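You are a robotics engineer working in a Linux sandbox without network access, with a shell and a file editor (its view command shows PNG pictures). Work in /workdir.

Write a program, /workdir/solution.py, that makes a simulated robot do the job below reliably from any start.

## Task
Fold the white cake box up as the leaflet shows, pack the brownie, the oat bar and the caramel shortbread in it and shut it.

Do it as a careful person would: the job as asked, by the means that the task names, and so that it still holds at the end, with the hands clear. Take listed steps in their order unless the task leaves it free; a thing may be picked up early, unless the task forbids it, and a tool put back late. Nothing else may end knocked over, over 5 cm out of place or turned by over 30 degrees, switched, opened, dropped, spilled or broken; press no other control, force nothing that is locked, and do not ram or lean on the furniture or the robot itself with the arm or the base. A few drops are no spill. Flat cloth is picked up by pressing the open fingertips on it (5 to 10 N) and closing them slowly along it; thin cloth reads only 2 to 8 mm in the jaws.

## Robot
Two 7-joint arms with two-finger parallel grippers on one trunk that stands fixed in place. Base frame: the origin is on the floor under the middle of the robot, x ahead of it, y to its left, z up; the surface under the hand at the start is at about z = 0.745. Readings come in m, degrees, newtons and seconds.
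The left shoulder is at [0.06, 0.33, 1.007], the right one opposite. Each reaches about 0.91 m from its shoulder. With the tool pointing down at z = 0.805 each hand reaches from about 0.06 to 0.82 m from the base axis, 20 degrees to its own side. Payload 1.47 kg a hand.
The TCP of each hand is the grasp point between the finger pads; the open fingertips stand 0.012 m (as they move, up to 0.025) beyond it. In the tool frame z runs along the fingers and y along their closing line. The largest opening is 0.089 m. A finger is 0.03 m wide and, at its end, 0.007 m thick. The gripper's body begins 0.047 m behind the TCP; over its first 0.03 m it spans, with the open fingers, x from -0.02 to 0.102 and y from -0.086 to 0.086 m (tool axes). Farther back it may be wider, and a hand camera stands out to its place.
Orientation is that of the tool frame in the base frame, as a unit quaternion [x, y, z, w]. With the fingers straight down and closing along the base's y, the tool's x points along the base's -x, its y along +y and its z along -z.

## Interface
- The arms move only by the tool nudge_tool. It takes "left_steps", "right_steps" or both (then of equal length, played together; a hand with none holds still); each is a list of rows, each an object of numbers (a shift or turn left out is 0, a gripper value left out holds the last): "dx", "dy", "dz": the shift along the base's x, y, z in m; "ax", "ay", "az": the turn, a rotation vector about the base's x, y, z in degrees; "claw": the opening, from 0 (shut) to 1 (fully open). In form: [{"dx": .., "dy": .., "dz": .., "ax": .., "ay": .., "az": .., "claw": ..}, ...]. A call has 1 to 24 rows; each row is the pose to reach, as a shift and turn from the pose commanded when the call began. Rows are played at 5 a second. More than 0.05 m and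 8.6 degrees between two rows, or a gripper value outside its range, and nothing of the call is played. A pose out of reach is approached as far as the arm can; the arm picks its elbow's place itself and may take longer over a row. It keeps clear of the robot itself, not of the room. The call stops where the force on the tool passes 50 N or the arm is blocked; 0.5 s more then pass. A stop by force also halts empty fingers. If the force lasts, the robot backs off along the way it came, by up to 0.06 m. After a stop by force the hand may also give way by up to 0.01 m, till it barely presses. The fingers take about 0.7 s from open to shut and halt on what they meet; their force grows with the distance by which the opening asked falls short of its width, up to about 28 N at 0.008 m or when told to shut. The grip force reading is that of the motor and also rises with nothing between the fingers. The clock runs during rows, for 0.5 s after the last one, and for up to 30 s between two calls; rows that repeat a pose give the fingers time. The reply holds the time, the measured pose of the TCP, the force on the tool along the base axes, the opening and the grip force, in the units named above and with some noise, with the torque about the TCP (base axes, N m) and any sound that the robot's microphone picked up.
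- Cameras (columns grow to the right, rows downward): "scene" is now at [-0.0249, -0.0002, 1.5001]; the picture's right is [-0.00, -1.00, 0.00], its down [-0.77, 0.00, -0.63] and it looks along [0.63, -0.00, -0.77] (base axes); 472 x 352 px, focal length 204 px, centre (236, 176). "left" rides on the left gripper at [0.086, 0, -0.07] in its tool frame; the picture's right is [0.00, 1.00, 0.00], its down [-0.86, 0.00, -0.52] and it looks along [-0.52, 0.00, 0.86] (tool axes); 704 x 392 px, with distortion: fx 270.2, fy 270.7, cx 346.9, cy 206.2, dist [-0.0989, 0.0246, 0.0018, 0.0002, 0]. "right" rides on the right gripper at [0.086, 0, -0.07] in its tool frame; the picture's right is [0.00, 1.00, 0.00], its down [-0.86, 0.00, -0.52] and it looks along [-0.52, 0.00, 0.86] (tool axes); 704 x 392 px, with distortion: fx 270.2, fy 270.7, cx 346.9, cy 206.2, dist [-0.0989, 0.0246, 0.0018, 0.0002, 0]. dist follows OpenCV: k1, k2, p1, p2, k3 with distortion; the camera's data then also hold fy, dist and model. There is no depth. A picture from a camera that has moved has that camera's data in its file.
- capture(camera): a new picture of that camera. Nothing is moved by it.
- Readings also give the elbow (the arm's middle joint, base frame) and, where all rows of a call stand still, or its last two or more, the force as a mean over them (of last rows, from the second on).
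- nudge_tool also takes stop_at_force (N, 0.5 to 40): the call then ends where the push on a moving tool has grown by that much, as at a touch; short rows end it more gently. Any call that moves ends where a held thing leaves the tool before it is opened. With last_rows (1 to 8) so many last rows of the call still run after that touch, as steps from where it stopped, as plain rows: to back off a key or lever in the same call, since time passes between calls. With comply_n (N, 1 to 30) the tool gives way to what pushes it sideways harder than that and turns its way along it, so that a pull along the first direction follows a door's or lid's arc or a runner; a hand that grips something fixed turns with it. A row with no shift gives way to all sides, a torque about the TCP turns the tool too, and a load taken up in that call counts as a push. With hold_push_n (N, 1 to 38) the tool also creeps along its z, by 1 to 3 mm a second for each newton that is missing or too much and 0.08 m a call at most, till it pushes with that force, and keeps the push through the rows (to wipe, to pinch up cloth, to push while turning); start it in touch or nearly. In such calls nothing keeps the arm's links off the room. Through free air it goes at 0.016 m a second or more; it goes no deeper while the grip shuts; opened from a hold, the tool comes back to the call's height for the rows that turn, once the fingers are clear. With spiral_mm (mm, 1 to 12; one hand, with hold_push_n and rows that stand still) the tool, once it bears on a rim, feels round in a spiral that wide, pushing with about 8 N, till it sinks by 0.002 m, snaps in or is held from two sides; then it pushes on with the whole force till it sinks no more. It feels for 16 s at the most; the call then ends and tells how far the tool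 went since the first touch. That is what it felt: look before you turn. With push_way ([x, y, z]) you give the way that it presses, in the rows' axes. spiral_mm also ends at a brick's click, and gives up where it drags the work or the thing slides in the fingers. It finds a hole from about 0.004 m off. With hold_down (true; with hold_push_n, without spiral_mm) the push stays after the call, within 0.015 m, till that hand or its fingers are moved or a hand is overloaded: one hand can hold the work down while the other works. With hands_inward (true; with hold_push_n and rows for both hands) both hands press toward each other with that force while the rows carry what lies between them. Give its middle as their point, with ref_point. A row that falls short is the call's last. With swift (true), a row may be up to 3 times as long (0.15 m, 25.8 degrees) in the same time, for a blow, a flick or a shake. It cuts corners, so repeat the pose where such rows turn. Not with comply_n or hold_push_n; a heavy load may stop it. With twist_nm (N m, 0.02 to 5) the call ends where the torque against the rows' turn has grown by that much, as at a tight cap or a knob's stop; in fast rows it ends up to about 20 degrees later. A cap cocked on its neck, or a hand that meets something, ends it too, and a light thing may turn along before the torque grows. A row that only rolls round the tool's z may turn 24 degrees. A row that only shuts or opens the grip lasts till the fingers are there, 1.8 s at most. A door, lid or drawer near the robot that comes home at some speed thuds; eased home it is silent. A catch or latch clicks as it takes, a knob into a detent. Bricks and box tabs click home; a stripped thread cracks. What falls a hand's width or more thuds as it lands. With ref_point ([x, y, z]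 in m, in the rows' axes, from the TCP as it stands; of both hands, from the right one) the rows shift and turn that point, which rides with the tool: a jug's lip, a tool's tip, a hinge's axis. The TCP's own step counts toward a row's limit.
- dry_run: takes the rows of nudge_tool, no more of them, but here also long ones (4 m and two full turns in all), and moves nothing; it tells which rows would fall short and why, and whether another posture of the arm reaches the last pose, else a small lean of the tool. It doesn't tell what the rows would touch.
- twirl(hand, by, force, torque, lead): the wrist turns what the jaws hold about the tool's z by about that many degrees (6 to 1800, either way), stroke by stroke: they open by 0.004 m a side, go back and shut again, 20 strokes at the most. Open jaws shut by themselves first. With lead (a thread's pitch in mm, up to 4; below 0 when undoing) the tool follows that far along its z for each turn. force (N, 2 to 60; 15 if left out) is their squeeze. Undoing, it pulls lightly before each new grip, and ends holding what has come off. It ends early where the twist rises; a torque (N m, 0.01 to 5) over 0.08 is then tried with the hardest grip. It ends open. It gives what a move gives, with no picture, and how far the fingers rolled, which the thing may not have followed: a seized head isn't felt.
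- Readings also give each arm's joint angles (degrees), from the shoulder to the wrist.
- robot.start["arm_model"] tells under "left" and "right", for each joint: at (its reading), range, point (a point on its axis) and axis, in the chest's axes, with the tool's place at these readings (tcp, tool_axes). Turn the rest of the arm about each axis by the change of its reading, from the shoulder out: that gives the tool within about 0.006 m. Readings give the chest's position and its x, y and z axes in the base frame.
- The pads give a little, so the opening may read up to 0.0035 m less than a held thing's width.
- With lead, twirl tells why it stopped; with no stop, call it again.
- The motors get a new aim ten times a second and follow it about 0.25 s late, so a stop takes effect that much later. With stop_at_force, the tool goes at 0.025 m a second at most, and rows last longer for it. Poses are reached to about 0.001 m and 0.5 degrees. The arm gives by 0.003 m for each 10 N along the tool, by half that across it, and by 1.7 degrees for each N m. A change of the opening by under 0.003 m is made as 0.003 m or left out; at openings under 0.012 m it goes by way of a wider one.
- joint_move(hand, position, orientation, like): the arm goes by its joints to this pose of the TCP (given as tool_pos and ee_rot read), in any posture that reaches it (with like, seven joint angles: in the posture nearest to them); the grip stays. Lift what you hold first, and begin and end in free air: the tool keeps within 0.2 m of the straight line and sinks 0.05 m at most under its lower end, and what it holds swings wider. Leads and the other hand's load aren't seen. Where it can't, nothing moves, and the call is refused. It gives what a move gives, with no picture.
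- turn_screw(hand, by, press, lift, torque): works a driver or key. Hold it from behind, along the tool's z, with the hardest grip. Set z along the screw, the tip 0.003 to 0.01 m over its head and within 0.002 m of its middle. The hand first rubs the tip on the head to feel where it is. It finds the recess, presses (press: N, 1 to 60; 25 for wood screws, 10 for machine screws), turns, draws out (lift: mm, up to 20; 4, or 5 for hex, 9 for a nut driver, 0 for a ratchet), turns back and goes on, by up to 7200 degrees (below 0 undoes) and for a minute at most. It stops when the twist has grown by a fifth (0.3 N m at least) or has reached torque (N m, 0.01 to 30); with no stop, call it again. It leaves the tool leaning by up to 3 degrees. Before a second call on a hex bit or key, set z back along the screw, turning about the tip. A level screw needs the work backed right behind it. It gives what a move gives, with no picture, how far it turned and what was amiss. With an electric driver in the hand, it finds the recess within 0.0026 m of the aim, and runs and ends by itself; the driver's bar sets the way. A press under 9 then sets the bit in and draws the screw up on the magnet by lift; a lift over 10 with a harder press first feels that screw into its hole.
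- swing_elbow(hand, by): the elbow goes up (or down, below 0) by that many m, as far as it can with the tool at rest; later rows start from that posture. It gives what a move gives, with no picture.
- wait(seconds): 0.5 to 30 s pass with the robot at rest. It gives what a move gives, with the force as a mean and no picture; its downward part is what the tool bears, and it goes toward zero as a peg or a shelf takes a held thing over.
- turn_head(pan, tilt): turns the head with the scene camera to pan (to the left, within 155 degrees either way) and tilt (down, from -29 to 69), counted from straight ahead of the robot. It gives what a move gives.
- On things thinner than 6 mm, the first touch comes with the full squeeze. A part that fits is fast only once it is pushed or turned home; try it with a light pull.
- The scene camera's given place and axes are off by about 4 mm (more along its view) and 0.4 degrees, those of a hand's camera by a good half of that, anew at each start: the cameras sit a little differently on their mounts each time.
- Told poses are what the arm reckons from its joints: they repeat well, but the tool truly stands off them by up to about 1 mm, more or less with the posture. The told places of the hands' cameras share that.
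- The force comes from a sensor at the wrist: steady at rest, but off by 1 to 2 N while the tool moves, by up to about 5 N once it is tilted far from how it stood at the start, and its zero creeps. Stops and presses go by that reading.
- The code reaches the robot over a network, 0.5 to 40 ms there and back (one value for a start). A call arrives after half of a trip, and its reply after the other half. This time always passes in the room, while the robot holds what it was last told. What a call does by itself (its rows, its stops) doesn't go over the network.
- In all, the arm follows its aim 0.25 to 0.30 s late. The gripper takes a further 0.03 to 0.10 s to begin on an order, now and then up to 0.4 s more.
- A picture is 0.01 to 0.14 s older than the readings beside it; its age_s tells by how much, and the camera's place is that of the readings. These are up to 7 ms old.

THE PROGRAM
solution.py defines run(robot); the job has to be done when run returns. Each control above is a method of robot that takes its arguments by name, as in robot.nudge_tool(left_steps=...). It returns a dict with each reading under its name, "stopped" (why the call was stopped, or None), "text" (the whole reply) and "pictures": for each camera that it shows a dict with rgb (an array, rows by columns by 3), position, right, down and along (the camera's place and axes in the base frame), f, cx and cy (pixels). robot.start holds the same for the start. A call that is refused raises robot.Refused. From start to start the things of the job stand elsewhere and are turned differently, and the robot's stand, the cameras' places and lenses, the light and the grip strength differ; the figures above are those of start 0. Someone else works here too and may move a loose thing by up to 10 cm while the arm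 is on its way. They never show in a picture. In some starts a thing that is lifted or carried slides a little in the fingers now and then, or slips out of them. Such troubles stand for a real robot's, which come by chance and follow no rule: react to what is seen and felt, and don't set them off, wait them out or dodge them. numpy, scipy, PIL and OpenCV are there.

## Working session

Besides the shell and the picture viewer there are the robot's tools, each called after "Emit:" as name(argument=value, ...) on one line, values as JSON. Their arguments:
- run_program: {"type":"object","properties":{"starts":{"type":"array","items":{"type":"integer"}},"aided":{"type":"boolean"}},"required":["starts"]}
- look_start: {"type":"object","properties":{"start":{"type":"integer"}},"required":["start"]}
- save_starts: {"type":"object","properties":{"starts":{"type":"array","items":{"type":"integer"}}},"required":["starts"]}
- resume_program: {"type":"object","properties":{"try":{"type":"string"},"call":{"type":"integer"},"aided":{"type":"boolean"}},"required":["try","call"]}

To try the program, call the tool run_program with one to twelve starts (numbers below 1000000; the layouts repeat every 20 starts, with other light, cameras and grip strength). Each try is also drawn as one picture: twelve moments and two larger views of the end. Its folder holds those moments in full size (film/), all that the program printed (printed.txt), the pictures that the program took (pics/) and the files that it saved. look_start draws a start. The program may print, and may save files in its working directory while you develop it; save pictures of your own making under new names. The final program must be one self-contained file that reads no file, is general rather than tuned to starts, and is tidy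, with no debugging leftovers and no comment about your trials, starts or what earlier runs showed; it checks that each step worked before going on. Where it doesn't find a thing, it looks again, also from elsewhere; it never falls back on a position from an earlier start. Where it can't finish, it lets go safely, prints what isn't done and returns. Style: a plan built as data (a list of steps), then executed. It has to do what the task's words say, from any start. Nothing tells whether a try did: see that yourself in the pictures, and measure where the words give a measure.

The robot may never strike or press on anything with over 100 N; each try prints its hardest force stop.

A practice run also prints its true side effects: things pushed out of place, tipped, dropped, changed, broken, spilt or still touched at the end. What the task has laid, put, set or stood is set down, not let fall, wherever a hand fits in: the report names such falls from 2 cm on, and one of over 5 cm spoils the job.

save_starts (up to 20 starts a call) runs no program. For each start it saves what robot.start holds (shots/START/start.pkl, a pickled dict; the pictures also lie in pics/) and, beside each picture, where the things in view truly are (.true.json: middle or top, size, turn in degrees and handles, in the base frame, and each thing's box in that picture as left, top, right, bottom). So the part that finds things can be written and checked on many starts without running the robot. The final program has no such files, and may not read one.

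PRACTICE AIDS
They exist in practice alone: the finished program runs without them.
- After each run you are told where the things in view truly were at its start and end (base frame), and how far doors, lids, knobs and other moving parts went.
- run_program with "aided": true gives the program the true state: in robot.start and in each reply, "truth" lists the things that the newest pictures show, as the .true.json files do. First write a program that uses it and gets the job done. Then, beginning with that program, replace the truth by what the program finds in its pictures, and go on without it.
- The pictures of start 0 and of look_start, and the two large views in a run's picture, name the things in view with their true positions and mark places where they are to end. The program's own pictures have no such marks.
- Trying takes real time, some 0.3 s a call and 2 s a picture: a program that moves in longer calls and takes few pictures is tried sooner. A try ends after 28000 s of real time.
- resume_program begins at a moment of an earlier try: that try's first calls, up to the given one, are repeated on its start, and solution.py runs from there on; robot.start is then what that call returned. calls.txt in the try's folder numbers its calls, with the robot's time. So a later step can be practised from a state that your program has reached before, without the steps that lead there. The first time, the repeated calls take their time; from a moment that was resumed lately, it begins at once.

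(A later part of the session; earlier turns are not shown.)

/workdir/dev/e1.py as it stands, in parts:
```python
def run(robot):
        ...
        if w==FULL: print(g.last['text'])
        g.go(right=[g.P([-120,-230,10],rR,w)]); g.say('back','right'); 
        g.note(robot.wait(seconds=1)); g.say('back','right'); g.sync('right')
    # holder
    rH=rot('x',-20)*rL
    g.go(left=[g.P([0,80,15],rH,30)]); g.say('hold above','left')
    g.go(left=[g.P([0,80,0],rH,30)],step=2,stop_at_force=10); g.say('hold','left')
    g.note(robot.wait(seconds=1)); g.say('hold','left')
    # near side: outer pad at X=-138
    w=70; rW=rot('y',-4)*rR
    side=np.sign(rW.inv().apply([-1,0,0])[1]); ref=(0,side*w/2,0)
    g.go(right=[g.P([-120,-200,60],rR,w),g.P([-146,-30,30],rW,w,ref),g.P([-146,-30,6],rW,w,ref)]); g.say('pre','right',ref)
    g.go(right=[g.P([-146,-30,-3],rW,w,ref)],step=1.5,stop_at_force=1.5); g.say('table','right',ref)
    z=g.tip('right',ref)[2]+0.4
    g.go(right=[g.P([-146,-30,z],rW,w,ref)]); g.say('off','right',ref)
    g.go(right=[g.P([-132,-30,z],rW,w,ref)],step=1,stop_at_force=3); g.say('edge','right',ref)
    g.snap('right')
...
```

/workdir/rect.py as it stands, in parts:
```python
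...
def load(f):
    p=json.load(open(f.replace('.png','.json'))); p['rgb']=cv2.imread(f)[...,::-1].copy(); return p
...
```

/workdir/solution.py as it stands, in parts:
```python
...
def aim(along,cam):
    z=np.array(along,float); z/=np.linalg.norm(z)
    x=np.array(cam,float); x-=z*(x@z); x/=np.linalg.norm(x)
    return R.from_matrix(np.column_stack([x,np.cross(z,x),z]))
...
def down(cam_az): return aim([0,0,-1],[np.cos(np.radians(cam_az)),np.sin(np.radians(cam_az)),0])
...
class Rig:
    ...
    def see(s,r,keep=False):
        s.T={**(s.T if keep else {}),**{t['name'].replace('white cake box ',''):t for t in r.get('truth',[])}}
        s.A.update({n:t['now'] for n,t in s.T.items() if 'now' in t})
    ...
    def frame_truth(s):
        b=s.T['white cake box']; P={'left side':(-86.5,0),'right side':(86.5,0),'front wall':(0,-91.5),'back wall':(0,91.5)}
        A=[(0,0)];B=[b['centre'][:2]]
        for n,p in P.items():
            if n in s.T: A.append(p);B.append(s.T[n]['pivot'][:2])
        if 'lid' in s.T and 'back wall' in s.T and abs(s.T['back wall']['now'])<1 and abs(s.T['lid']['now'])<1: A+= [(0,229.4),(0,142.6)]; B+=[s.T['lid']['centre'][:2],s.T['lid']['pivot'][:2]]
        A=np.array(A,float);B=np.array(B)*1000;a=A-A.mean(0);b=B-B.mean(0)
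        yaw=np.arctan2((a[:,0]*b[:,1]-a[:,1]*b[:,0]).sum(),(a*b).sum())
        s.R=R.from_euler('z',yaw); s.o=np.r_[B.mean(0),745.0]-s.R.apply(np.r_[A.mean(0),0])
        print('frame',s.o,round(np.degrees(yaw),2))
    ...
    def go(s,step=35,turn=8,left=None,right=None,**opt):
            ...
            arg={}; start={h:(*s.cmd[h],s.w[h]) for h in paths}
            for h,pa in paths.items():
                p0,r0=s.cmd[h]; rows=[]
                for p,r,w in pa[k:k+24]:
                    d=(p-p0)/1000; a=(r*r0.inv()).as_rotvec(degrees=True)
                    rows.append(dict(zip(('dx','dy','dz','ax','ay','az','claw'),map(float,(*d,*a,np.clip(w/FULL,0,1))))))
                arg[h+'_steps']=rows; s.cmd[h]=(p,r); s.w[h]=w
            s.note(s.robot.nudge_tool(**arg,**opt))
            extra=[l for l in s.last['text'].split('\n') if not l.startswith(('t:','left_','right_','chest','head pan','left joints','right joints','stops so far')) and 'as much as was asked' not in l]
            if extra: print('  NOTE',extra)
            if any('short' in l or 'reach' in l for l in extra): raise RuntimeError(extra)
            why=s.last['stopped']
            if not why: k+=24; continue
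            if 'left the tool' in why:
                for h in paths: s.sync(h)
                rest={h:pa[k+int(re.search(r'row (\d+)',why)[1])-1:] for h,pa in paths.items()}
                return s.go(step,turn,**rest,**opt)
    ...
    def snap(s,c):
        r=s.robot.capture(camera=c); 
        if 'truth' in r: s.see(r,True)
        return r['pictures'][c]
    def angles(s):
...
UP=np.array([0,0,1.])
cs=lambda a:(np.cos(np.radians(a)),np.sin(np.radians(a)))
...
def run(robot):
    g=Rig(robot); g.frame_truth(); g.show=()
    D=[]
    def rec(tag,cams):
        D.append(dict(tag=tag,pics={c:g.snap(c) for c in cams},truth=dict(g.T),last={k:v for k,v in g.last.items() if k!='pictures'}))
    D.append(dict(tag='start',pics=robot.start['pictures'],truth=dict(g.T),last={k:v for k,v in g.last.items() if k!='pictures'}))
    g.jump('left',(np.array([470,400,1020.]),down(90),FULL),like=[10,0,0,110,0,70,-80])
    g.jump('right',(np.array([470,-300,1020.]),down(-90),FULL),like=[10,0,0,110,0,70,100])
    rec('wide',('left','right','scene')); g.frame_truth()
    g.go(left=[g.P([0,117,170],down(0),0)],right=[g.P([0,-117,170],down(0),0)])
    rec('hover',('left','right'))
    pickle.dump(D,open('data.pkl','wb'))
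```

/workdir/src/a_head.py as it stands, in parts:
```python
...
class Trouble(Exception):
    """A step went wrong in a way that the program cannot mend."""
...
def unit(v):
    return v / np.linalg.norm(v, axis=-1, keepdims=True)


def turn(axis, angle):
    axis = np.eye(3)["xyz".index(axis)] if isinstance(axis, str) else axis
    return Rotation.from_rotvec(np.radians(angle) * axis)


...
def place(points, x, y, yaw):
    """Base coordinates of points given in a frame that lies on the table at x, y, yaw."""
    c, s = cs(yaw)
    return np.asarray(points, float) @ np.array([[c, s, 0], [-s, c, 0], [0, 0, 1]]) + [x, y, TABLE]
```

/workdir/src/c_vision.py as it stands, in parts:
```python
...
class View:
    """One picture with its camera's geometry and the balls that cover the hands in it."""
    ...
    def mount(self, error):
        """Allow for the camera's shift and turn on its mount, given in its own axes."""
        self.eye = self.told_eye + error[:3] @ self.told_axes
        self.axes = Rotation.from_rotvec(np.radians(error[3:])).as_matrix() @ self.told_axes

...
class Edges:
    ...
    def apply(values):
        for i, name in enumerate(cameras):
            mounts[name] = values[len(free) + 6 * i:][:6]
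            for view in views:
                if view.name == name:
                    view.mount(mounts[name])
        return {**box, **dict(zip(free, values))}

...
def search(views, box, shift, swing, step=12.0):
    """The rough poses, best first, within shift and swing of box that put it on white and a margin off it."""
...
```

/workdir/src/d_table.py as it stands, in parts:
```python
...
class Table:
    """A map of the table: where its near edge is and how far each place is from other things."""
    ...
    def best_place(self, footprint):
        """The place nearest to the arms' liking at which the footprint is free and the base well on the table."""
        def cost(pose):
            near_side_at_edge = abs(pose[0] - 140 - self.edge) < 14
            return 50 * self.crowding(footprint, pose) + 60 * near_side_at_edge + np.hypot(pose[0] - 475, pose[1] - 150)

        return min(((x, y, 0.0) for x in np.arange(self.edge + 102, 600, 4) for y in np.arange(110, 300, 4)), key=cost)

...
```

```bash
cd /workdir; cat > src/f_arms.py <<'E'
# ---------------------------------------------------------------- the arms

OPEN = 88.9
SHOULDER = {"left": np.array([60.0, 330.0, 1007.0]), "right": np.array([60.0, -330.0, 1007.0])}
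Aim = namedtuple("Aim", "position rotation width")


def tip_reach(width):
    """How far the fingertips stand beyond the TCP at this opening."""
    return np.sqrt(55.0 ** 2 - (width / 2 - 9) ** 2) - 29.9


def between(a, b, share):
    turned = Rotation.from_rotvec((b.rotation * a.rotation.inv()).as_rotvec() * share)
    return Aim(a.position + (b.position - a.position) * share, turned * a.rotation, a.width + (b.width - a.width) * share)


def shifted(pose, shift):
    return pose._replace(position=pose.position + shift)


def azimuth(vector):
    return np.degrees(np.arctan2(vector[1], vector[0]))


def lean_and_roll(hand, pose):
    """A pose's lean from fingers down (a rotation vector), and its camera's way counted from the shoulder's."""
    along = pose.rotation.apply(UP)
    lean = unit(np.cross(-UP, along) + 1e-9) * np.arccos(np.clip(-along[2], -1, 1))
    camera = (Rotation.from_rotvec(-lean) * pose.rotation).apply([1, 0, 0])
    shoulder = azimuth(SHOULDER[hand] - pose.position)
    return lean, shoulder % 360 + (azimuth(camera) - shoulder) % 360


def stretch(hand, pose):
    """How far the arm has to reach for a pose; 640 is its length."""
    along = pose.rotation.apply(UP)
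    wrist = pose.position - 246.8 * along - SHOULDER[hand]
    height = wrist @ along
    return np.hypot(height, np.linalg.norm(wrist - height * along) - 76)


class Arms:
    """The robot's controls in terms of absolute aims."""

    def __init__(self, robot):
        self.robot, self.reply, self.clicks = robot, robot.start, 0
        self.aims = {hand: self.measured(hand) for hand in HANDS}

    def call(self, control, **arguments):
        try:
            self.reply = getattr(self.robot, control)(**arguments)
        except self.robot.Refused as refusal:
            raise Trouble(f"the robot refused a move: {refusal}") from None
        self.clicks += self.reply["text"].partition("heard:")[2].partition("\n")[0].count("click")
        return self.reply["stopped"]

    def measured(self, hand):
        return Aim(np.array(self.reply[hand + "_tool_pos"]) * 1000, Rotation.from_quat(self.reply[hand + "_ee_rot"]),
                   self.reply[hand + "_gripper_width"] * 1000)

    def settle(self, hand):
        """Take the measured pose for the commanded one."""
        self.aims[hand] = self.measured(hand)._replace(width=self.aims[hand].width)

    def rows(self, hand, path):
        start = self.aims[hand]
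        return [dict(zip(("dx", "dy", "dz", "ax", "ay", "az", "claw"), map(float, (
            *(pose.position - start.position) / 1000, *(pose.rotation * start.rotation.inv()).as_rotvec(degrees=True),
            np.clip(pose.width / OPEN, 0, 1))))) for pose in path]

    def move(self, ways, step=35.0, carrying=False, **options):
        """Take hands together through equally many aims, step mm a row. True if a touch or a slip ended it."""
        paths = {hand: [self.aims[hand]] for hand in ways}
        for goals in zip(*ways.values()):
            legs = [(path, path[-1], goal) for path, goal in zip(paths.values(), goals)]
            count = int(max(max(np.linalg.norm(b.position - a.position) / step,
                                np.degrees((b.rotation * a.rotation.inv()).magnitude()) / 7.4) for _, a, b in legs) - 1e-6) + 1
            for path, a, b in legs:
                path += [between(a, b, (i + 1) / count) for i in range(count)]
        while len(next(iter(paths.values()))) > 1:
            played = {hand: path[1:25] for hand, path in paths.items()}
            stopped = self.call("nudge_tool", **{hand + "_steps": self.rows(hand, played[hand]) for hand in ways}, **options)
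            row = int(re.search(r"row (\d+)|$", stopped or "")[1] or len(next(iter(played.values()))))
            for hand, path in paths.items():
                self.aims[hand] = path[row]
                if stopped and "as much as was asked" in stopped:
                    a, b = path[row - 1].position, path[row].position
                    share = (self.measured(hand).position - a) @ (b - a) / max((b - a) @ (b - a), 1e-9)
                    self.aims[hand] = between(path[row - 1], path[row], np.clip(share, 0, 1))
                elif stopped or "out of reach" in self.reply["text"]:
                    self.settle(hand)
            if "out of reach" in self.reply["text"]:
                self.fell_short()
            if stopped and ("as much as was asked" in stopped or carrying and "left the tool" in stopped):
                return True
            if stopped and "left the tool" not in stopped:
                raise Trouble(stopped)
            paths = {hand: path[row - bool(stopped):] for hand, path in paths.items()}
        return False

    def fell_short(self):
        gaps = np.array(re.findall(r"short by ([\d.]+) m and ([\d.]+) deg", self.reply["text"]), float)
        if not len(gaps) or (gaps > [0.004, 4]).any():
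            raise Trouble("a pose is out of reach")

    def go(self, hand, way, step=35.0, **options):
        return self.move({hand: way}, step, **options)

    def grip(self, hand, *widths):
        self.go(hand, [self.aims[hand]._replace(width=width) for width in widths])

    def travel(self, hand, *goals, **options):
        """Go through free air, rolling the way round that does not turn the camera past the shoulder."""
        way = [self.aims[hand]]
        for goal in goals:
            start = way[-1]
            (lean0, roll0), (lean1, roll1) = lean_and_roll(hand, start), lean_and_roll(hand, goal)
            for share in np.linspace(0, 1, int(abs(roll1 - roll0) / 60) + 2)[1:]:
                rotation = Rotation.from_rotvec(lean0 + (lean1 - lean0) * share) * down(roll0 + (roll1 - roll0) * share)
                way.append(between(start, goal, share)._replace(rotation=rotation))
        return self.go(hand, way[1:], **options)

    def jump(self, hand, goal, like):
        """Go by the joints to the posture nearest to like."""
        stopped = self.call("joint_move", hand=hand, position=(goal.position / 1000).tolist(),
                            orientation=goal.rotation.as_quat().tolist(), like=like)
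        self.settle(hand)
        if stopped:
            raise Trouble(stopped)
        self.aims[hand] = goal._replace(width=self.aims[hand].width)

    def press(self, hand, force, lean):
        """Press down and keep pressing, leaning sideways with a force that meets a push to come."""
        shift = np.zeros(2)
        for _ in range(5):
            rows = [{"dx": float(shift[0] * share), "dy": float(shift[1] * share)} for share in (0.33, 0.66, 1, 1, 1)]
            stopped = self.call("nudge_tool", **{hand + "_steps": rows}, hold_push_n=force, hold_down=True, push_way=[0, 0, -1])
            self.settle(hand)
            if stopped and "left the tool" not in stopped:
                raise Trouble(stopped)
            missing = np.add(self.reply[hand + "_force"], lean)
            if np.linalg.norm(missing[:2]) < 1.5 and missing[2] > force - 4:
                return
            shift = np.clip(missing[:2] / 1.7, -6, 6) / 1000

    def ease_off(self, hand, height):
        """End a press and rise."""
        self.go(hand, [shifted(self.aims[hand], UP * z) for z in (4, 8, 12, 16, height)])
        self.settle(hand)

    def balls(self, camera):
        """Balls that cover what a camera sees of the hands."""
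        balls = []
        for hand in HANDS:
            position, rotation, width = self.measured(hand)
            own = [((x, side * (width / 2 + y), tip_reach(width) - z), radius) for side in (-1, 1) for x, y, z, radius in
                   ((-8, 3, 6, 11), (8, 3, 6, 11), (0, 6, 22, 19), (0, 12, 42, 22), (0, 20, 62, 24))]
            if camera != hand:
                own += [((0, 0, -90), 55), ((0, 0, -150), 50), ((0, 0, -210), 50), ((86, 0, -65), 28), ((60, 0, -110), 25)]
            balls += [(position + rotation.apply(centre), radius) for centre, radius in own]
        return balls


E
cat > src/g_job.py <<'E'
# ---------------------------------------------------------------- what the robot knows of the job

CAMERAS = ("left", "right", "scene")
Pin = namedtuple("Pin", "hand point rotation force")


class Job(Arms):
    """The arms together with the box's pose and folds, as last seen."""

    def __init__(self, robot):
        super().__init__(robot)
        self.box = {"x": 500.0, "y": 120.0, "yaw": 0.0, **dict.fromkeys(PANELS, 0.0)}
        self.mounts = {camera: np.zeros(6) for camera in CAMERAS}
        self.table = self.pinned = None
        self.cakes = {}

    @property
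    def pose(self):
        return np.array([self.box[k] for k in POSE])

    def at(self, point, rotation, width=0.0, offset=(0, 0, 0), pose=None):
        """The aim that puts the fingertips, or a tool point so far from them, at a point of the box frame."""
        pose = self.pose if pose is None else pose
        rotation = turn("z", pose[2]) * rotation
        return Aim(place(point, *pose) - rotation.apply(np.add(offset, UP * tip_reach(width))), rotation, width)

    def local(self, point):
        return turn("z", -self.box["yaw"]).apply(point - place([0, 0, 0], *self.pose))

    def tip(self, hand, offset=(0, 0, 0)):
        position, rotation, width = self.measured(hand)
        return self.local(position + rotation.apply(np.add(offset, UP * tip_reach(width))))

    def force(self, hand):
        return turn("z", -self.box["yaw"]).apply(self.reply[hand + "_force"])

    def views(self, *cameras):
        views = []
        for camera in cameras:
            self.call("capture", camera=camera)
            views.append(View(camera, self.reply["pictures"][camera], self.balls(camera)))
            views[-1].mount(self.mounts[camera])
        return views

    def pin(self, pin, lean=(0, 0)):
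        """Hold the base down with a shut hand."""
        lean = turn("z", self.box["yaw"]).apply([*lean, 0])
        if self.pinned is pin:
            self.press(pin.hand, pin.force, lean)
            return self.look()
        self.unpin()
        for _ in range(3):
            self.travel(pin.hand, self.at([*pin.point, 100], pin.rotation))
            self.look()
            self.go(pin.hand, [self.at([*pin.point, z], pin.rotation) for z in (100, 70)])
            if not self.go(pin.hand, [self.at([*pin.point, 7], pin.rotation)], 5, stop_at_force=8):
                self.pinned = pin
                self.press(pin.hand, pin.force, lean)
                self.look()
                if np.linalg.norm(self.tip(pin.hand)[:2] - pin.point) < 12:
                    return
            self.pinned = None
            self.ease_off(pin.hand, 100)
        raise Trouble("the base cannot be held down")

    def unpin(self):
        if self.pinned:
            hand, self.pinned = self.pinned.hand, None
            self.ease_off(hand, 100)

    def let_go(self):
        """Open what is gripped and draw both hands back along their fingers."""
        for hand in sorted(HANDS, key=lambda hand: bool(self.pinned) and self.pinned.hand == hand):
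            try:
                self.settle(hand)
                width = self.measured(hand).width
                if width > 2:
                    self.grip(hand, *np.minimum(width + np.array([6, 12, 20]), OPEN))
                back = shifted(self.aims[hand], -90 * self.aims[hand].rotation.apply(UP))
                if self.tip(hand)[2] < 220:
                    self.go(hand, [back, shifted(back, UP * 30)], 10)
            except Trouble as trouble:
                print(f"The {hand} hand is not clear: {trouble}")
            self.settle(hand)
        self.pinned = None


E
cat > src/h_fold.py <<'E'
# ---------------------------------------------------------------- bringing the box to the work place

SIDE = {-1: "near", 1: "far"}
WIDE_LOOK = {"left": (Aim(np.array([470.0, 400.0, 1020.0]), down(90), 0.0), [-10, 0, 0, 110, 0, 70, 80]),
             "right": (Aim(np.array([470.0, -300.0, 1020.0]), down(-90), 0.0), [10, 0, 0, 110, 0, 70, 100])}
SLIDE_LEAN = {"left": turn("x", -10) * down(0), "right": turn("x", 10) * down(0)}


def over_blank(job, z, pose=None):
    return {hand: job.at(point + UP * z, SLIDE_LEAN[hand], pose=pose) for hand, point in zip(HANDS, SLIDE_POINTS)}


def together(stages):
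    return {hand: [stage[hand] for stage in stages] for hand in HANDS}


def survey(job):
    """Find the blank from afar and from above, and map the table round it."""
    job.move({hand: [job.aims[hand]._replace(width=0.0)] for hand in HANDS})
    views = job.views("left", "right")
    for hand in HANDS:
        job.jump(hand, *WIDE_LOOK[hand])
    views += job.views(*CAMERAS)
    job.find_blank(views)
    job.move(together([over_blank(job, 170)]))
    views += job.views("left", "right")
    job.find_blank(views)
    job.table = Table(views, job.box)


def slide_blank(job):
    """Slide the flat blank under both hands' fingertips to where both arms reach all round it."""
    goal = job.table.best_place(FOLDING_PRINT)
    for _ in range(4):
        if (np.abs(job.pose - goal) < (6, 10, 3)).all():
            return
        job.move(together([over_blank(job, 60)]))
        job.look()
        way = job.table.way(job.pose, goal)
        job.move(together([over_blank(job, 60), over_blank(job, 12)]))
        job.move(together([over_blank(job, -2)]), 3)
        job.move(together([over_blank(job, -2, pose) for pose in way]), 10)
        job.move(together([over_blank(job, z, goal) for z in (1, 4, 130)]))
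        job.box.update(zip(POSE, goal))
        job.look()
    raise Trouble("the blank does not slide to the work place")


def slide_tray(job):
    """Drag the half-made box by its floor to where its lid can be worked."""
    goal = job.table.best_place(CLOSING_PRINT)
    if np.linalg.norm((job.pose - goal)[:2]) > 15:
        job.pin(DRAG_PIN)
        shift = np.r_[(goal - job.pose)[:2], 0]
        job.go("right", [shifted(job.aims["right"], shift)], 8)
        job.box.update(x=goal[0], y=goal[1])
        job.unpin()


# ---------------------------------------------------------------- folding

SIDE_PINS = {1: Pin("right", (0, -15), turn("x", 20) * down(-90), 26), -1: Pin("left", (0, 15), turn("x", -20) * down(90), 26)}
FRONT_PIN = Pin("left", (0, 60), turn("x", -20) * down(90), 24)
DRAG_PIN = Pin("right", (0, 0), turn("x", 10) * down(-90), 8)
BACK_PIN = Pin("right", (38, -52), turn("y", 8) * turn("x", 5) * down(-90), 15)
LID_PIN = Pin("right", (0, 25), turn("x", 28) * down(0), 29)


def polar(angle, along, across=0.0):
    return along * cs(angle) + across * cs(angle - 90)


class Stroke:
    """Moves of a shut hand's narrow face in the upright plane across a crease: outward from it, and up."""

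    FACE = (-15, 0, 0)

    def __init__(self, job, hand, crease, way):
        self.job, self.hand, self.crease = job, hand, np.r_[crease, 0]
        self.axes = np.array([np.r_[cs(way), 0], UP])
        self.rotation = turn("z", way) * turn("y", 1.5) * down(0)

    def at(self, point):
        return self.job.at(self.crease + point @ self.axes, self.rotation, 0, self.FACE)

    def go(self, points, step=35.0, **options):
        self.job.go(self.hand, [self.at(point) for point in points], step, **options)

    def where(self):
        return self.axes @ (self.job.tip(self.hand, self.FACE) - self.crease)

    def lift(self, length, force, angle):
        """Press on the edge of a flap that lies flat and take it up by friction. Gives the edge's distance."""
        self.go([(length + 5, 70), (length + 5, 20)])
        self.go([(length + 5, 5)], 5)
        self.go([(length + 5, -3)], 1.5, stop_at_force=1.5)
        floor = self.where()[1]
        loaded = np.array([length - force / 3, floor - 0.3])
        self.go([(length + 5, floor), loaded], 1.5)
        for _ in range(4):
            height, (push, bearing) = self.where()[1], self.axes @ self.job.force(self.hand)
            if abs(force - push) < force / 12 and height < floor + 0.5:
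                break
            loaded += (push - force) / 1.6, min(0, floor - height) + max(0, bearing - 1.5) / 3.5
            self.go([loaded], 1)
        reach, height = self.where()
        self.go([polar(a, loaded[0], height - loaded[1]) + (0, floor) for a in np.linspace(0, angle, 13)[1:]], 20)
        return reach

    def drop(self, length):
        self.go([(length + 5, self.where()[1] - 6)], 5)


def fold_side(job, side):
    """Lift a side, push it upright and work its crease until it stays there."""
    pin = SIDE_PINS[side]
    hand = "left" if side > 0 else "right"
    stroke = Stroke(job, hand, (side * 86.5, side * 20), 90 - side * 90)
    job.unpin()
    job.travel(hand, job.at((side * 60, side * 170, 120), down(0)), stroke.at((57, 100)))
    job.pin(pin, (side * 6, 0))
    if job.box[SIDE[side] + " side"] < 30:
        stroke.lift(51.5, 13, 34)
        stroke.drop(51.5)
        stroke.go([(57.5, 2), (47.2, 2)], 4)
        rise = [(polar(a, 51.5, 1.5)[0] - 4, min(39.5, 51.5 * cs(a)[1] - 3.4)) for a in range(14, 91, 10)]
        stroke.go(rise[:3], 4)
        stroke.go(rise[3:], 6.5)
    else:
        stroke.go([(57, 30)], 15)

    def on(angle):
        return polar(angle, 40, 1.5) + (0, 1.5)

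    deepest = on(159) - (0, 5)
    for _ in range(3):
        stroke.go([on(a) for a in range(80, 141, 12)] + [(on(140) + deepest) / 2, deepest], 10)
        for _ in range(3):
            missing = on(159) - stroke.where()
            if missing[1] > -1:
                break
            deepest = deepest + missing * (1, 1.1)
            stroke.go([deepest], 2)
        stroke.go([on(a) for a in range(140, 60, -12)], 15)
    stroke.go([(20, 100)])


def span(start, end, step=8):
    return np.linspace(start, end, int(abs(end - start) / step) + 2)[1:]


def fold_ear(job, side, end):
    """Grip an ear from above and turn it far in, a few times, so that it stays square."""
    hand, pin, cycles = ("left", BACK_PIN, 4) if end > 0 else ("right", FRONT_PIN, 3)
    upright, flap = np.array([side * 0.035, 0, 1]), np.array([0.0, end, 0.0])
    rest = job.box[SIDE[side] + (" back ear" if end > 0 else " front ear")]
    first, wide = (rest, 40) if rest > 30 else (max(rest, -25), 80)

    def at(angle, width=0.0, above=0.0):
        twist = turn(unit(upright) * side * end, angle)
        point = np.array([side * 86.5, end * 88.2, 1.5]) + upright * (33 + above) + twist.apply(flap * 46)
        return job.at(point, twist * aim(-upright, -side * flap), width)

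    if job.pinned is not pin:
        job.unpin()
        job.travel(hand, job.at((-60, end * 170, 120), down(0)))
    job.pin(pin, (0, end * 3))
    job.travel(hand, at(first, wide, 70))
    job.go(hand, [at(first, wide)], 15)
    job.grip(hand, *np.multiply(wide, (0.75, 0.5, 0.25, 0.05, 0, 0)))
    for start in [first] + [86] * (cycles - 1):
        job.go(hand, [at(a) for a in (*span(start, 160), *span(160, 86))])
    job.go(hand, [at(86, 10), at(86, 20), at(86, 24), at(86, 24, 75)])


def raise_front_wall(job):
    """Curl the inner wall up, raise the front wall by it and crease both over the box."""
    stroke = Stroke(job, "right", (0, -91.5), -90)
    job.pin(FRONT_PIN, (0, -4))
    job.travel("right", stroke.at((114, 110)))
    job.look()
    if job.box["front wall"] < 15:
        curl = Stroke(job, "right", (0, -146), -90)
        curl.lift(54, 11, 60)
        curl.drop(54)
    stroke.go([(114, 2), (104, 2)], 4)
    stroke.go([polar(a, np.interp(a, (5, 25), (105, 101))) - (0, 10) for a in range(15, 100, 10)], 10)
    over = [polar(a, 42, 1.5) + (-3.3, 52.7) for a in range(110, 171, 10)]
    stroke.go(over, 8)
    stroke.go(over[::-1] + [(10, 92), (55, 85), (55, 130)], 20)


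def roll_front_wall(job):
    """Roll the inner wall over the ears between the open jaws, pinch it to the wall and press its tabs home."""
    def jaws(inner, outer, z):
        return job.at((35, -91.5 - (inner + outer) / 2, z), down(0), outer - inner)

    def on_inner_wall(wall, bend):
        reach, z = polar(wall, 51.2) + polar(wall + 10, 6.6) + polar(wall + bend, 35, 1.5) + (0, 1.5)
        return jaws(reach + 7, reach + 67, z)

    def tucking(angle):
        return jaws(-2 - angle / 15 - 36 * cs(angle)[0], np.interp(angle, (10, 30), (12, 1.5)), 60 - angle / 15 - 36 * cs(angle)[1])

    job.pin(FRONT_PIN, (0, -2))
    job.travel("right", jaws(55, 115, 125))
    job.go("right", [jaws(55, 115, 78)], 15)
    job.go("right", [on_inner_wall(wall, 50) for wall in range(50, 91, 10)]
           + [on_inner_wall(90, 65), on_inner_wall(90, 75), jaws(-36, 16, 61)], 6)
    if job.go("right", [tucking(a) for a in range(10, 91, 10)], 2, stop_at_force=20):
        raise Trouble("the inner wall jams")
    job.go("right", [jaws(-8.1, 1.5, 18)._replace(width=0)] * 3)
    job.go("right", [job.at((35, -88.5, 19), down(0), 16), job.at((38, -88.5, 13), turn("y", 12) * down(0), 16)], 2)
    job.grip("right", 0, 0, 0)
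    job.unpin()
    presser = turn("y", -15) * turn("x", -20) * down(90)
    job.go("left", [job.at((-55, 0, 90), presser), job.at((-55, -82, 80), presser)], 20)
    job.go("left", [job.at((-55, -82, 60), presser)], 3)
    job.clicks = 0
    for force in (15, 25, 35):
        job.press("left", force, np.zeros(3))
    for width in (3, 6, 8, 0, 3, 6, 8, 10):
        if job.clicks < 2:
            job.grip("right", width, width, width)
    job.ease_off("left", 40)
    job.go("left", [job.at((-50, 90, 110), presser)])
    job.grip("right", 12, 16, 20, 30, 40)
    job.go("right", [shifted(job.aims["right"], UP * 100)], 20)
    if job.clicks < 2:
        raise Trouble("the tabs have not clicked home")


def lid_frame(wall, lid):
    """For these angles of back wall and lid: the lid's crease, the way along the lid, and its inner normal."""
    return np.r_[0, polar(wall, 51) + (91.6, 1.5)], np.r_[0, cs(wall + lid)], np.r_[0, cs(wall + lid + 90)]


def on_tuck(job, wall, lid, tuck, width=0.0, out=22.0, pull=0.0):
    crease, along, normal = lid_frame(wall, lid)
    flap = cs(tuck) @ np.array([along, normal])
    return job.at(crease + along * (174 + pull) + flap * out, aim(-flap, np.array([1, 0, 0])), width)


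def lift_lid(job):
    """Lift the lid by its end until it stays high enough to be gripped."""
    stroke = Stroke(job, "left", (0, 142.6), 90)
    job.travel("left", stroke.at((223.5, 120)))
    job.pin(LID_PIN, (0, 5))
    reach = stroke.lift(218.5, 9, 22)
    stroke.go([polar(a, reach - depth) for a, depth in ((26, 5), (30, 4), (34, 3), (38, 2), (42, 1))], 10)
    stroke.go([polar(a, reach + 3) - (0, 6) for a in (36, 28, 20)] + [(reach + 15, 60), (reach + 15, 130)], 25)


def raise_back_wall(job):
    """Take the lid by its tuck and swing the back wall upright with it, twice."""
    job.pin(LID_PIN, (0, -2))
    wall, lid = job.box["back wall"], job.box["lid"]
    tuck = max(0, 30 - wall - lid)
    job.travel("left", on_tuck(job, wall, lid, tuck, 60, 80))
    job.go("left", [on_tuck(job, wall, lid, tuck, width) for width in (60, 45, 30, 15, 3, 0, 0)], 20)
    for angles in ((*span(wall, 20, 5), *span(20, 99, 10), *span(99, 32, 10)), (*span(32, 99, 10), *span(99, 32, 10))):
        job.go("left", [on_tuck(job, a, 12, max(0, tuck - a), pull=3) for a in angles])
    job.go("left", [on_tuck(job, 32, 12, 0, width) for width in (10, 20, 40, 60)] + [on_tuck(job, 32, 12, 0, 60, 80)])


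def fold_wing(job, side):
    """Twist a wing over, then pinch it flat on the lid so that it stays square."""
    job.pin(LID_PIN, (side * 3.5, 0))
    crease, along, normal = lid_frame(job.box["back wall"], job.box["lid"])
    flap, rest = np.array([side, 0.0, 0.0]), job.box[SIDE[side] + " wing"]

    def tool(tilt):
        return aim(-cs(tilt) @ np.array([along, flap]), flap)

    def gripping(angle, width=0.0, tilt=14, out=36, up=134):
        twist = turn(np.cross(flap, normal), angle)
        return job.at(crease + along * up + flap * 81.7 + twist.apply(flap * out), twist * tool(tilt), width)

    def jaws(out, front, back):
        point = crease + along * 141 + flap * out + normal * (front + back) / 2
        return job.at(point, tool(np.interp(out, (65, 112), (22, 8))), front - back, Stroke.FACE)

    def pressing(angle):
        out, front = polar(angle, 36, 1.5)
        return jaws(81.7 + out, front - np.interp(angle, (90, 170), (2, 0)), -1.5 - np.interp(angle, (105, 128), (12, 0)))

    job.travel("left", job.at(crease + along * 255 + flap * 120, tool(0), 60))
    if rest < 40:
        job.go("left", [gripping(rest, 60, 0, 40, 200), gripping(rest, 60)], 20)
        job.grip("left", 45, 30, 15, 3, 0, 0)
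        job.go("left", [gripping(a) for a in (*span(rest, 126), *span(126, 63))] + [gripping(63, w) for w in (10, 20, 30)]
               + [gripping(63, 30, 10, 45, 180), gripping(0, 44, 5, 50, 180)])
    job.go("left", [jaws(112, 29, -14)], 20)
    job.go("left", [pressing(a) for a in range(70, 131, 10)], 6)
    job.go("left", [pressing(a) for a in range(140, 171, 10)] + [jaws(46, 1.5, 1.5)] * 3, 3)
    job.go("left", [pressing(a) for a in range(160, 69, -10)], 8)
    job.go("left", [jaws(112, 29, -14), job.at(crease + along * 190 + flap * 120, tool(0), 43),
                    job.at(crease + along * 255 + flap * 100, tool(0), 43)])


def fold_tuck(job):
    """Twist the tuck over."""
    job.pin(LID_PIN)
    wall, lid, rest = (job.box[name] for name in ("back wall", "lid", "tuck"))
    job.travel("left", on_tuck(job, wall, lid, rest, 60, 96))
    job.go("left", [on_tuck(job, wall, lid, rest, width, 24) for width in (60, 45, 30, 15, 3, 0, 0)], 20)
    job.go("left", [on_tuck(job, wall, lid, a, 0, 24, 1) for a in (*span(rest, 106, 6), *span(106, 50, 6))])
    job.go("left", [on_tuck(job, wall, lid, 50, width, 24) for width in (10, 20, 40)] + [on_tuck(job, wall, lid, 50, 40, 90)])
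    job.travel("left", job.at((0, 330, 250), turn("x", -30) * down(0)))
    job.unpin()


E
cat > src/j_shut.py <<'E'
# ---------------------------------------------------------------- shutting

LID_PUSH = ((20, 14, 155, 14), (32, 18, 125, 24), (45, 22, 90, 33), (57, 25, 65, 42), (68, 27, 45, 46), (80, 28, 40, 48),
            (90, 32, 40, 50), (90, 40, 40, 52), (90, 50, 40, 55), (90, 60, 40, 58), (90, 72, 40, 62))


def behind_lid(job, wall, lid, up, pitch, gap=0.0):
    crease, along, normal = lid_frame(wall, lid)
    return job.at(crease + along * up - normal * (1.5 + gap), turn("x", pitch - 90) * down(0), 0, (0, 7, 0))


def shut_lid(job):
    """Push the lid over from behind, guide its tuck in behind the front wall and press it down."""
    backstop, pusher, presser = (turn("x", lean) * down(0) for lean in (55, 62, 25))

    def on_tuck_face(angle):
        crease = polar(161, 174) + (91.6, 52.5)
        return job.at((0, *crease - polar(angle - 19, 34, 1.5)), pusher)

    job.travel("left", job.at((0, 350, 230), turn("x", -50) * down(0)))
    job.travel("right", job.at((0, -130, 100), backstop))
    job.look()
    job.go("right", [job.at((0, -115, 32), backstop), job.at((0, -98, 32), backstop)], 10)
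    job.go("left", [job.at((0, 370, 150), turn("x", -70) * down(0)), behind_lid(job, 18, 12, 160, 14, 10)], 20)
    if job.go("left", [behind_lid(job, *stage) for stage in LID_PUSH], 8, stop_at_force=12):
        raise Trouble("the lid's wings jam")
    job.go("right", [job.at((0, -125, 40), pusher), job.at((0, -135, 110), pusher)])
    job.box.update({"back wall": 90, "lid": 71})
    job.look("lid", "tuck")
    job.go("right", [on_tuck_face(a) for a in (48, 60, 70, 80, 90, 100, 108)], 6, stop_at_force=10)
    job.go("left", [behind_lid(job, 90, 80, 40, 66)], 3)
    job.go("right", [job.at((0, -110, 90), pusher)], 10)
    job.go("right", [job.at((0, -100, 115), presser), job.at((0, -68, 100), presser)])
    if job.go("right", [job.at((0, -68, 53.5), presser)], 3, stop_at_force=8):
        raise Trouble("the tuck does not go in")
    job.go("left", [shifted(job.aims["left"], (0, 30, 80))], 15)
    job.go("right", [job.at((0, -68, 62), presser)], 2)
    job.move({"left": [job.at((0, 140, 200), turn("x", -15) * down(0))], "right": [job.at((0, -140, 200), turn("x", 15) * down(0))]})


E
cat > src/i_pack.py <<'E'
# ---------------------------------------------------------------- packing

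def over_cake(cake, camera, lean, width, height=0.0):
    """The aim that grips a cake standing at cake (x, y, bottom) with the fingertips 7 mm above its bottom."""
    rotation = turn("z", camera) * turn("y", -lean) * down(0)
    pad = np.array(cake[:3]) + UP * (7 + 15 * cs(lean)[1] + height)
    return Aim(pad - rotation.apply(UP * tip_reach(width)), rotation, width)


def choose_grip(job, name, turns):
    """Of the camera's ways at these turns from the cake's length, the reachable one that needs least lean."""
    cake = job.cakes[name]
    away = azimuth(cake[:2] - SHOULDER["right"][:2])
    for lean in (0, 8, 16, 22, 28):
        for camera in sorted(cake[3] + np.array(turns), key=lambda camera: -cs(camera - away)[0]):
            if all(stretch("right", over_cake(cake, camera, lean, 50, height)) < 632 for height in (0, 70)):
                return camera, lean
    return None


def pick(job, name, turns, size):
    """Grip a cake lightly across this size and lift it a little. Gives the hand's lean."""
    for _ in range(4):
        camera, lean = choose_grip(job, name, turns)
        aimed = job.cakes[name]
        job.travel("right", over_cake(aimed, camera, lean, min(size + 18, OPEN), 70))
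        job.look_at_cakes(name)
        if np.linalg.norm((job.cakes[name] - aimed)[:2]) < 15:
            break
    camera, lean = choose_grip(job, name, turns)
    closed = over_cake(job.cakes[name], camera, lean, size)
    opened = closed._replace(width=min(size + 18, OPEN))
    job.go("right", [shifted(opened, UP * 35)])
    if job.go("right", [opened], 5, stop_at_force=4):
        raise Trouble(f"the fingers meet something beside the {name}")
    job.grip("right", size + 8, size + 3)
    width = size - 1.5
    for _ in range(3):
        job.grip("right", *[width] * 4)
        squeeze = job.reply["right_grasp_force"]
        if 2.5 < squeeze < 5:
            break
        job.grip("right", size + 5, size + 5)
        width += np.clip((squeeze - 3.6) / 2, -1.2, 1.2)
    job.go("right", [shifted(job.aims["right"], UP * 12)], 4, carrying=True)
    return camera, lean


def pack(job, name):
    """Take a cake from the slate and set it down in its place in the box."""
    kind = CAKES[name]
    job.travel("right", job.at((0, -150, 130), down(0)), OVER_SLATE)
    job.look_at_cakes(name)
    turns = (0, 90, 180, 270) if kind.length == kind.width else (0, 180)
    if not choose_grip(job, name, turns):
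        raise Trouble(f"the {name} is out of reach")
    _, lean = pick(job, name, turns, kind.contact)
    width = job.aims["right"].width

    def in_box(x, y, bottom):
        return over_cake(place((x, y, bottom), *job.pose), job.box["yaw"] + kind.camera, lean, kind.contact)._replace(width=width)

    x, y = kind.slot
    lifted = shifted(job.aims["right"], UP * 20)
    job.travel("right", lifted, in_box(x, -160, 40), in_box(x, -155, 68), step=20, carrying=True)
    job.look()
    job.go("right", [in_box(x, y, 68), in_box(x, y, 35)], 15, carrying=True)
    job.go("right", [in_box(x, y, 2.5)], 4, carrying=True)
    job.grip("right", kind.contact + 4, kind.contact + 8, kind.contact + 8)
    job.go("right", [shifted(job.aims["right"], UP * 30)], 8)
    job.go("right", [shifted(job.aims["right"], UP * 70)])
    job.look_at_cakes(name)


OVER_SLATE = Aim(np.array([600.0, -210.0, 960.0]), down(0), 0.0)


E
cat > src/e_cakes.py <<'E'
# ---------------------------------------------------------------- the cakes

Cake = namedtuple("Cake", "length width height contact slot camera")
CAKES = {"brownie": Cake(55, 55, 24, 53.2, (-44, 26), 0),
         "oat bar": Cake(85, 45, 22, 44.2, (26, -30), 0),
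         "caramel shortbread": Cake(72, 42, 22, 41.7, (30, 36), 90)}


E
cat > src/k_plan.py <<'E'
# ---------------------------------------------------------------- the plan

Step = namedtuple("Step", "name action arguments result")
ANY = (-90, 130)
PLAN = [
    Step("find the blank", survey, (), {}),
    Step("slide the blank to the work place", slide_blank, (), {}),
    Step("fold the far side up", fold_side, (1,), {"far side": (86, 96), "far front ear": ANY, "far back ear": ANY}),
    Step("fold the near side up", fold_side, (-1,), {"near side": (86, 96), "near front ear": ANY, "near back ear": ANY}),
    Step("fold the near front ear in", fold_ear, (-1, -1), {"near front ear": (82, 100)}),
    Step("fold the far front ear in", fold_ear, (1, -1), {"far front ear": (82, 100)}),
    Step("raise the front wall", raise_front_wall, (), {"front wall": (20, 60), "wall top": ANY, "inner wall": ANY}),
    Step("roll the front wall over the ears", roll_front_wall, (), {"front wall": (86, 96), "wall top": ANY, "inner wall": ANY}),
    Step("slide the box to the packing place", slide_tray, (), {}),
    Step("fold the near back ear in", fold_ear, (-1, 1), {"near back ear": (85, 100)}),
    Step("fold the far back ear in", fold_ear, (1, 1), {"far back ear": (85, 100)}),
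    Step("lift the lid", lift_lid, (), {"lid": (8, 30), "tuck": ANY}),
    Step("raise the back wall", raise_back_wall, (), {"back wall": (18, 50), "lid": (0, 30), "tuck": ANY}),
    Step("fold the far wing", fold_wing, (1,), {"far wing": (85, 100)}),
    Step("fold the near wing", fold_wing, (-1,), {"near wing": (85, 100)}),
    Step("fold the tuck", fold_tuck, (), {"tuck": (38, 70)}),
    Step("pack the brownie", pack, ("brownie",), {}),
    Step("pack the oat bar", pack, ("oat bar",), {}),
    Step("pack the caramel shortbread", pack, ("caramel shortbread",), {}),
    Step("shut the lid", shut_lid, (), {"back wall": (86, 96), "lid": (86, 96)}),
]


def carry_out(job, step):
    """Do a step and check its result, up to three times. Tells whether it is done."""
    for _ in range(3):
        try:
            step.action(job, *step.arguments)
            if step.result:
                job.look(*step.result)
            wrong = [f"the {name} stands at {job.box[name]:.0f} degrees" for name, (low, high) in step.result.items()
                     if not low <= job.box[name] <= high]
            if not wrong:
                return True
            print(f"{step.name}: {', '.join(wrong)}")
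        except Trouble as trouble:
            print(f"{step.name}: {trouble}")
            job.let_go()
            job.look(*step.result)
    return False


def run(robot):
    job = Job(robot)
    for number, step in enumerate(PLAN):
        if not carry_out(job, step):
            job.let_go()
            print("Not done:", "; ".join(step.name for step in PLAN[number:]))
            return
    print("The cakes are packed and the box is shut.")
E
cat > dev/aid.py <<'E'


# ======== development aids (never part of the final program)
import pickle, time, base64, traceback
np.set_printoptions(precision=1, suppress=True, linewidth=200)
LOG = open("log.txt", "w"); DATA = []; STATES = {}
def log(*a): print(*a, file=LOG, flush=True)
TRUE = {"left side": "near side", "right side": "far side", "lid flap": "tuck", "left lid wing": "near wing", "right lid wing": "far wing",
        "left front ear": "near front ear", "right front ear": "far front ear", "left back ear": "near back ear", "right back ear": "far back ear"}
def ab(n): return {"lid": "lid", "tuck": "T", "far wing": "fWg", "near wing": "nWg"}.get(n) or "".join(w[0] if w in ("near", "far") else w[0].upper() for w in n.split())
class Truth:
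    T = {}; A = {}; pose = None; cakes = {}; calls = 0; step = ""; shown = {}; fresh = {}
    @classmethod
    def see(c, r):
        T = {t["name"].replace("white cake box ", ""): t for t in r.get("truth", [])}
        c.fresh = T; c.T = {**c.T, **T}
        c.A.update({TRUE.get(n, n): t["now"] for n, t in T.items() if "now" in t})
        for n in CAKES:
            if n in T: c.cakes[n] = np.r_[np.array(T[n]["centre"][:2]) * 1000, T[n]["foot_top_z"][0] * 1000, T[n]["yaw"], T[n]["tilt"]]
    @classmethod
    def frame(c, T):
        P = {"left side": (-86.5, 0), "right side": (86.5, 0), "front wall": (0, -91.6), "back wall": (0, 91.6)}
        A, B = [], []
        if "white cake box" in T: A.append((0, 0)); B.append(T["white cake box"]["centre"][:2])
        for n, p in P.items():
            if n in T: A.append(p); B.append(T[n]["pivot"][:2])
        w, l = c.A.get("back wall", 0), c.A.get("lid", 0); y = 91.6 + 51 * cs(w)[0]
        if "lid" in T: A.append((0, y)); B.append(T["lid"]["pivot"][:2])
        if "lid flap" in T: A.append((0, y + 173.2 * cs(w + l)[0])); B.append(T["lid flap"]["pivot"][:2])
        if len(A) < 2: return None
        A = np.array(A, float); B = np.array(B) * 1000; a = A - A.mean(0); b = B - B.mean(0)
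        yaw = np.degrees(np.arctan2((a[:, 0] * b[:, 1] - a[:, 1] * b[:, 0]).sum(), (a * b).sum()))
        return np.r_[B.mean(0) - turn("z", yaw).apply(np.r_[A.mean(0), 0])[:2], yaw]
_call = Arms.call
def call(self, control, **k):
    stopped = _call(self, control, **k); Truth.calls += 1; Truth.see(self.reply)
    if control != "capture":
        hs = [h for h in HANDS if h + "_steps" in k or k.get("hand") == h]
        ch = {n: v for n, v in Truth.A.items() if abs(v - Truth.shown.get(n, 0)) > 0.9}; Truth.shown.update(ch)
        b = Truth.fresh.get("white cake box")
        extra = [l[:170] for l in self.reply["text"].split("\n") if not l.startswith(("t:", "left_", "right_", "chest", "head pan", "stops so far"))]
        log(f"{Truth.calls:4d} {self.reply['t']:.0f}s", *[f"{h[0].upper()} {self.tip(h)} F{self.force(h)} w{self.measured(h).width:.1f}/{self.reply[h+'_grasp_force']:.0f} j7={self.reply[h+'_joint angles'][6]:.0f}" for h in hs],
            " ".join(f"{ab(n)}={v:.0f}" for n, v in ch.items()), f"|{self.local(np.array(b['centre'])*1000).round().astype(int)} t{b['tilt']}" if b else "", *extra)
    return stopped
Arms.call = call
def views(self, *cameras):
    out = []
    for camera in cameras:
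        self.call("capture", camera=camera); p = self.reply["pictures"][camera]
        v = View(camera, p, self.balls(camera)); v.mount(self.mounts[camera]); out.append(v)
        v.raw = dict(name=camera, call=Truth.calls, meta={k: x for k, x in p.items() if k != "rgb"}, balls=v.balls, png=cv2.imencode(".png", p["rgb"])[1], truth=Truth.fresh)
    Truth.views = out
    return out
Job.views = views
def true_box(job, vs):
    T = {}
    for v in vs[-3:]: T.update(v.raw["truth"])
    pose = Truth.frame(T)
    return {**job.box, **Truth.A, **(dict(zip(POSE, pose)) if pose is not None else {})}
def record(job, kind, args, vs, prior):
    DATA.append(dict(kind=kind, step=Truth.step, args=args, prior=prior, views=[v.raw for v in vs], box=true_box(job, vs), cakes=dict(Truth.cakes), mounts=dict(job.mounts),
                     reply={k: x for k, x in job.reply.items() if k not in ("pictures", "truth")}, aims={h: (a.position, a.rotation.as_quat(), a.width) for h, a in job.aims.items()}))
if MODE == "truth":
    def look(self, *names):
        vs = self.views(*CAMERAS); record(self, "look", names, vs, dict(self.box)); self.box = true_box(self, vs); log("   look", self.pose, {n: self.box[n] for n in names})
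    def find_blank(self, vs):
        record(self, "blank", (), vs, dict(self.box)); self.box = true_box(self, vs); log("   blank", self.pose)
    def look_at_cakes(self, name):
        vs = self.views("right", "scene"); record(self, "cakes", (name,), vs, dict(self.box)); self.cakes = {n: c[:4] for n, c in Truth.cakes.items()}; log("   cakes", Truth.cakes)
    Job.look, Job.find_blank, Job.look_at_cakes = look, find_blank, look_at_cakes
def run(robot):
    job = Job(robot); Truth.see(robot.start); first = 0
    if STATE:
        s = pickle.loads(base64.b64decode(STATE)); first = s["number"]; Truth.calls = s["calls"]; Truth.A = s["A"]; Truth.cakes = s["tc"]
        job.box, job.mounts, job.cakes = s["box"], s["mounts"], s["cakes"]
        job.aims = {h: Aim(p, Rotation.from_quat(q), w) for h, (p, q, w) in s["aims"].items()}
        if s["table"]: job.table = Table.__new__(Table); job.table.__dict__.update(s["table"])
        job.pinned = PINS[s["pin"]] if s["pin"] is not None else None
    try:
        for number, step in list(enumerate(PLAN))[first:STOP]:
            STATES[number] = pickle.dumps(dict(number=number, calls=Truth.calls, A=Truth.A, tc=Truth.cakes, box=job.box, mounts=job.mounts, cakes=job.cakes, table=job.table and job.table.__dict__,
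                aims={h: (a.position, a.rotation.as_quat(), a.width) for h, a in job.aims.items()}, pin=[p is job.pinned for p in PINS].index(True) if job.pinned else None))
            Truth.step = step.name; log(f"== {number} {step.name} (after call {Truth.calls})")
            if not carry_out(job, step):
                job.let_go(); print("FAILED", number, step.name); break
        else: print("END", STOP)
    finally:
        pickle.dump(DATA, open("data.pkl", "wb")); pickle.dump(STATES, open("states.pkl", "wb"))
PINS = [SIDE_PINS[1], SIDE_PINS[-1], FRONT_PIN, DRAG_PIN, BACK_PIN, LID_PIN]
_print = print
def print(*a, **k):
    _print(*a, **k)
    if "file" not in k: _print("!!!!", *a, file=LOG, flush=True)
E
cat > mk.py <<'E'
"""mk.py MODE [stop=N] [from=RUNDIR:STEP] [tries=N]"""
import sys,glob,pickle,base64
mode=sys.argv[1]; o=dict(a.split('=') for a in sys.argv[2:])
src=''.join(open(f).read() for f in sorted(glob.glob('src/*.py')))
if mode!='final':
    state=''
    if 'from' in o:
        d,k=o['from'].split(':'); d=glob.glob('runs/'+d)[0]; s=pickle.load(open(d+'/states.pkl','rb'))[int(k)]; state=base64.b64encode(s).decode()
        print('resume',d,'call',pickle.loads(s)['calls'])
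    if 'tries' in o: src=src.replace('for _ in range(3):\n        try:\n            step.action','for _ in range(%s):\n        try:\n            step.action'%o['tries'])
    src+=f'\nMODE={mode!r}; STOP={o.get("stop")}; STATE={state!r}\n'+open('dev/aid.py').read()
    if 'extra' in o: src+=open(o['extra']).read()
open('solution.py','w').write(src); compile(src,'s','exec'); print(len(src.split('\n')),'lines')
E
python3 mk.py truth stop=8 tries=2
```

```text
1236 lines
```

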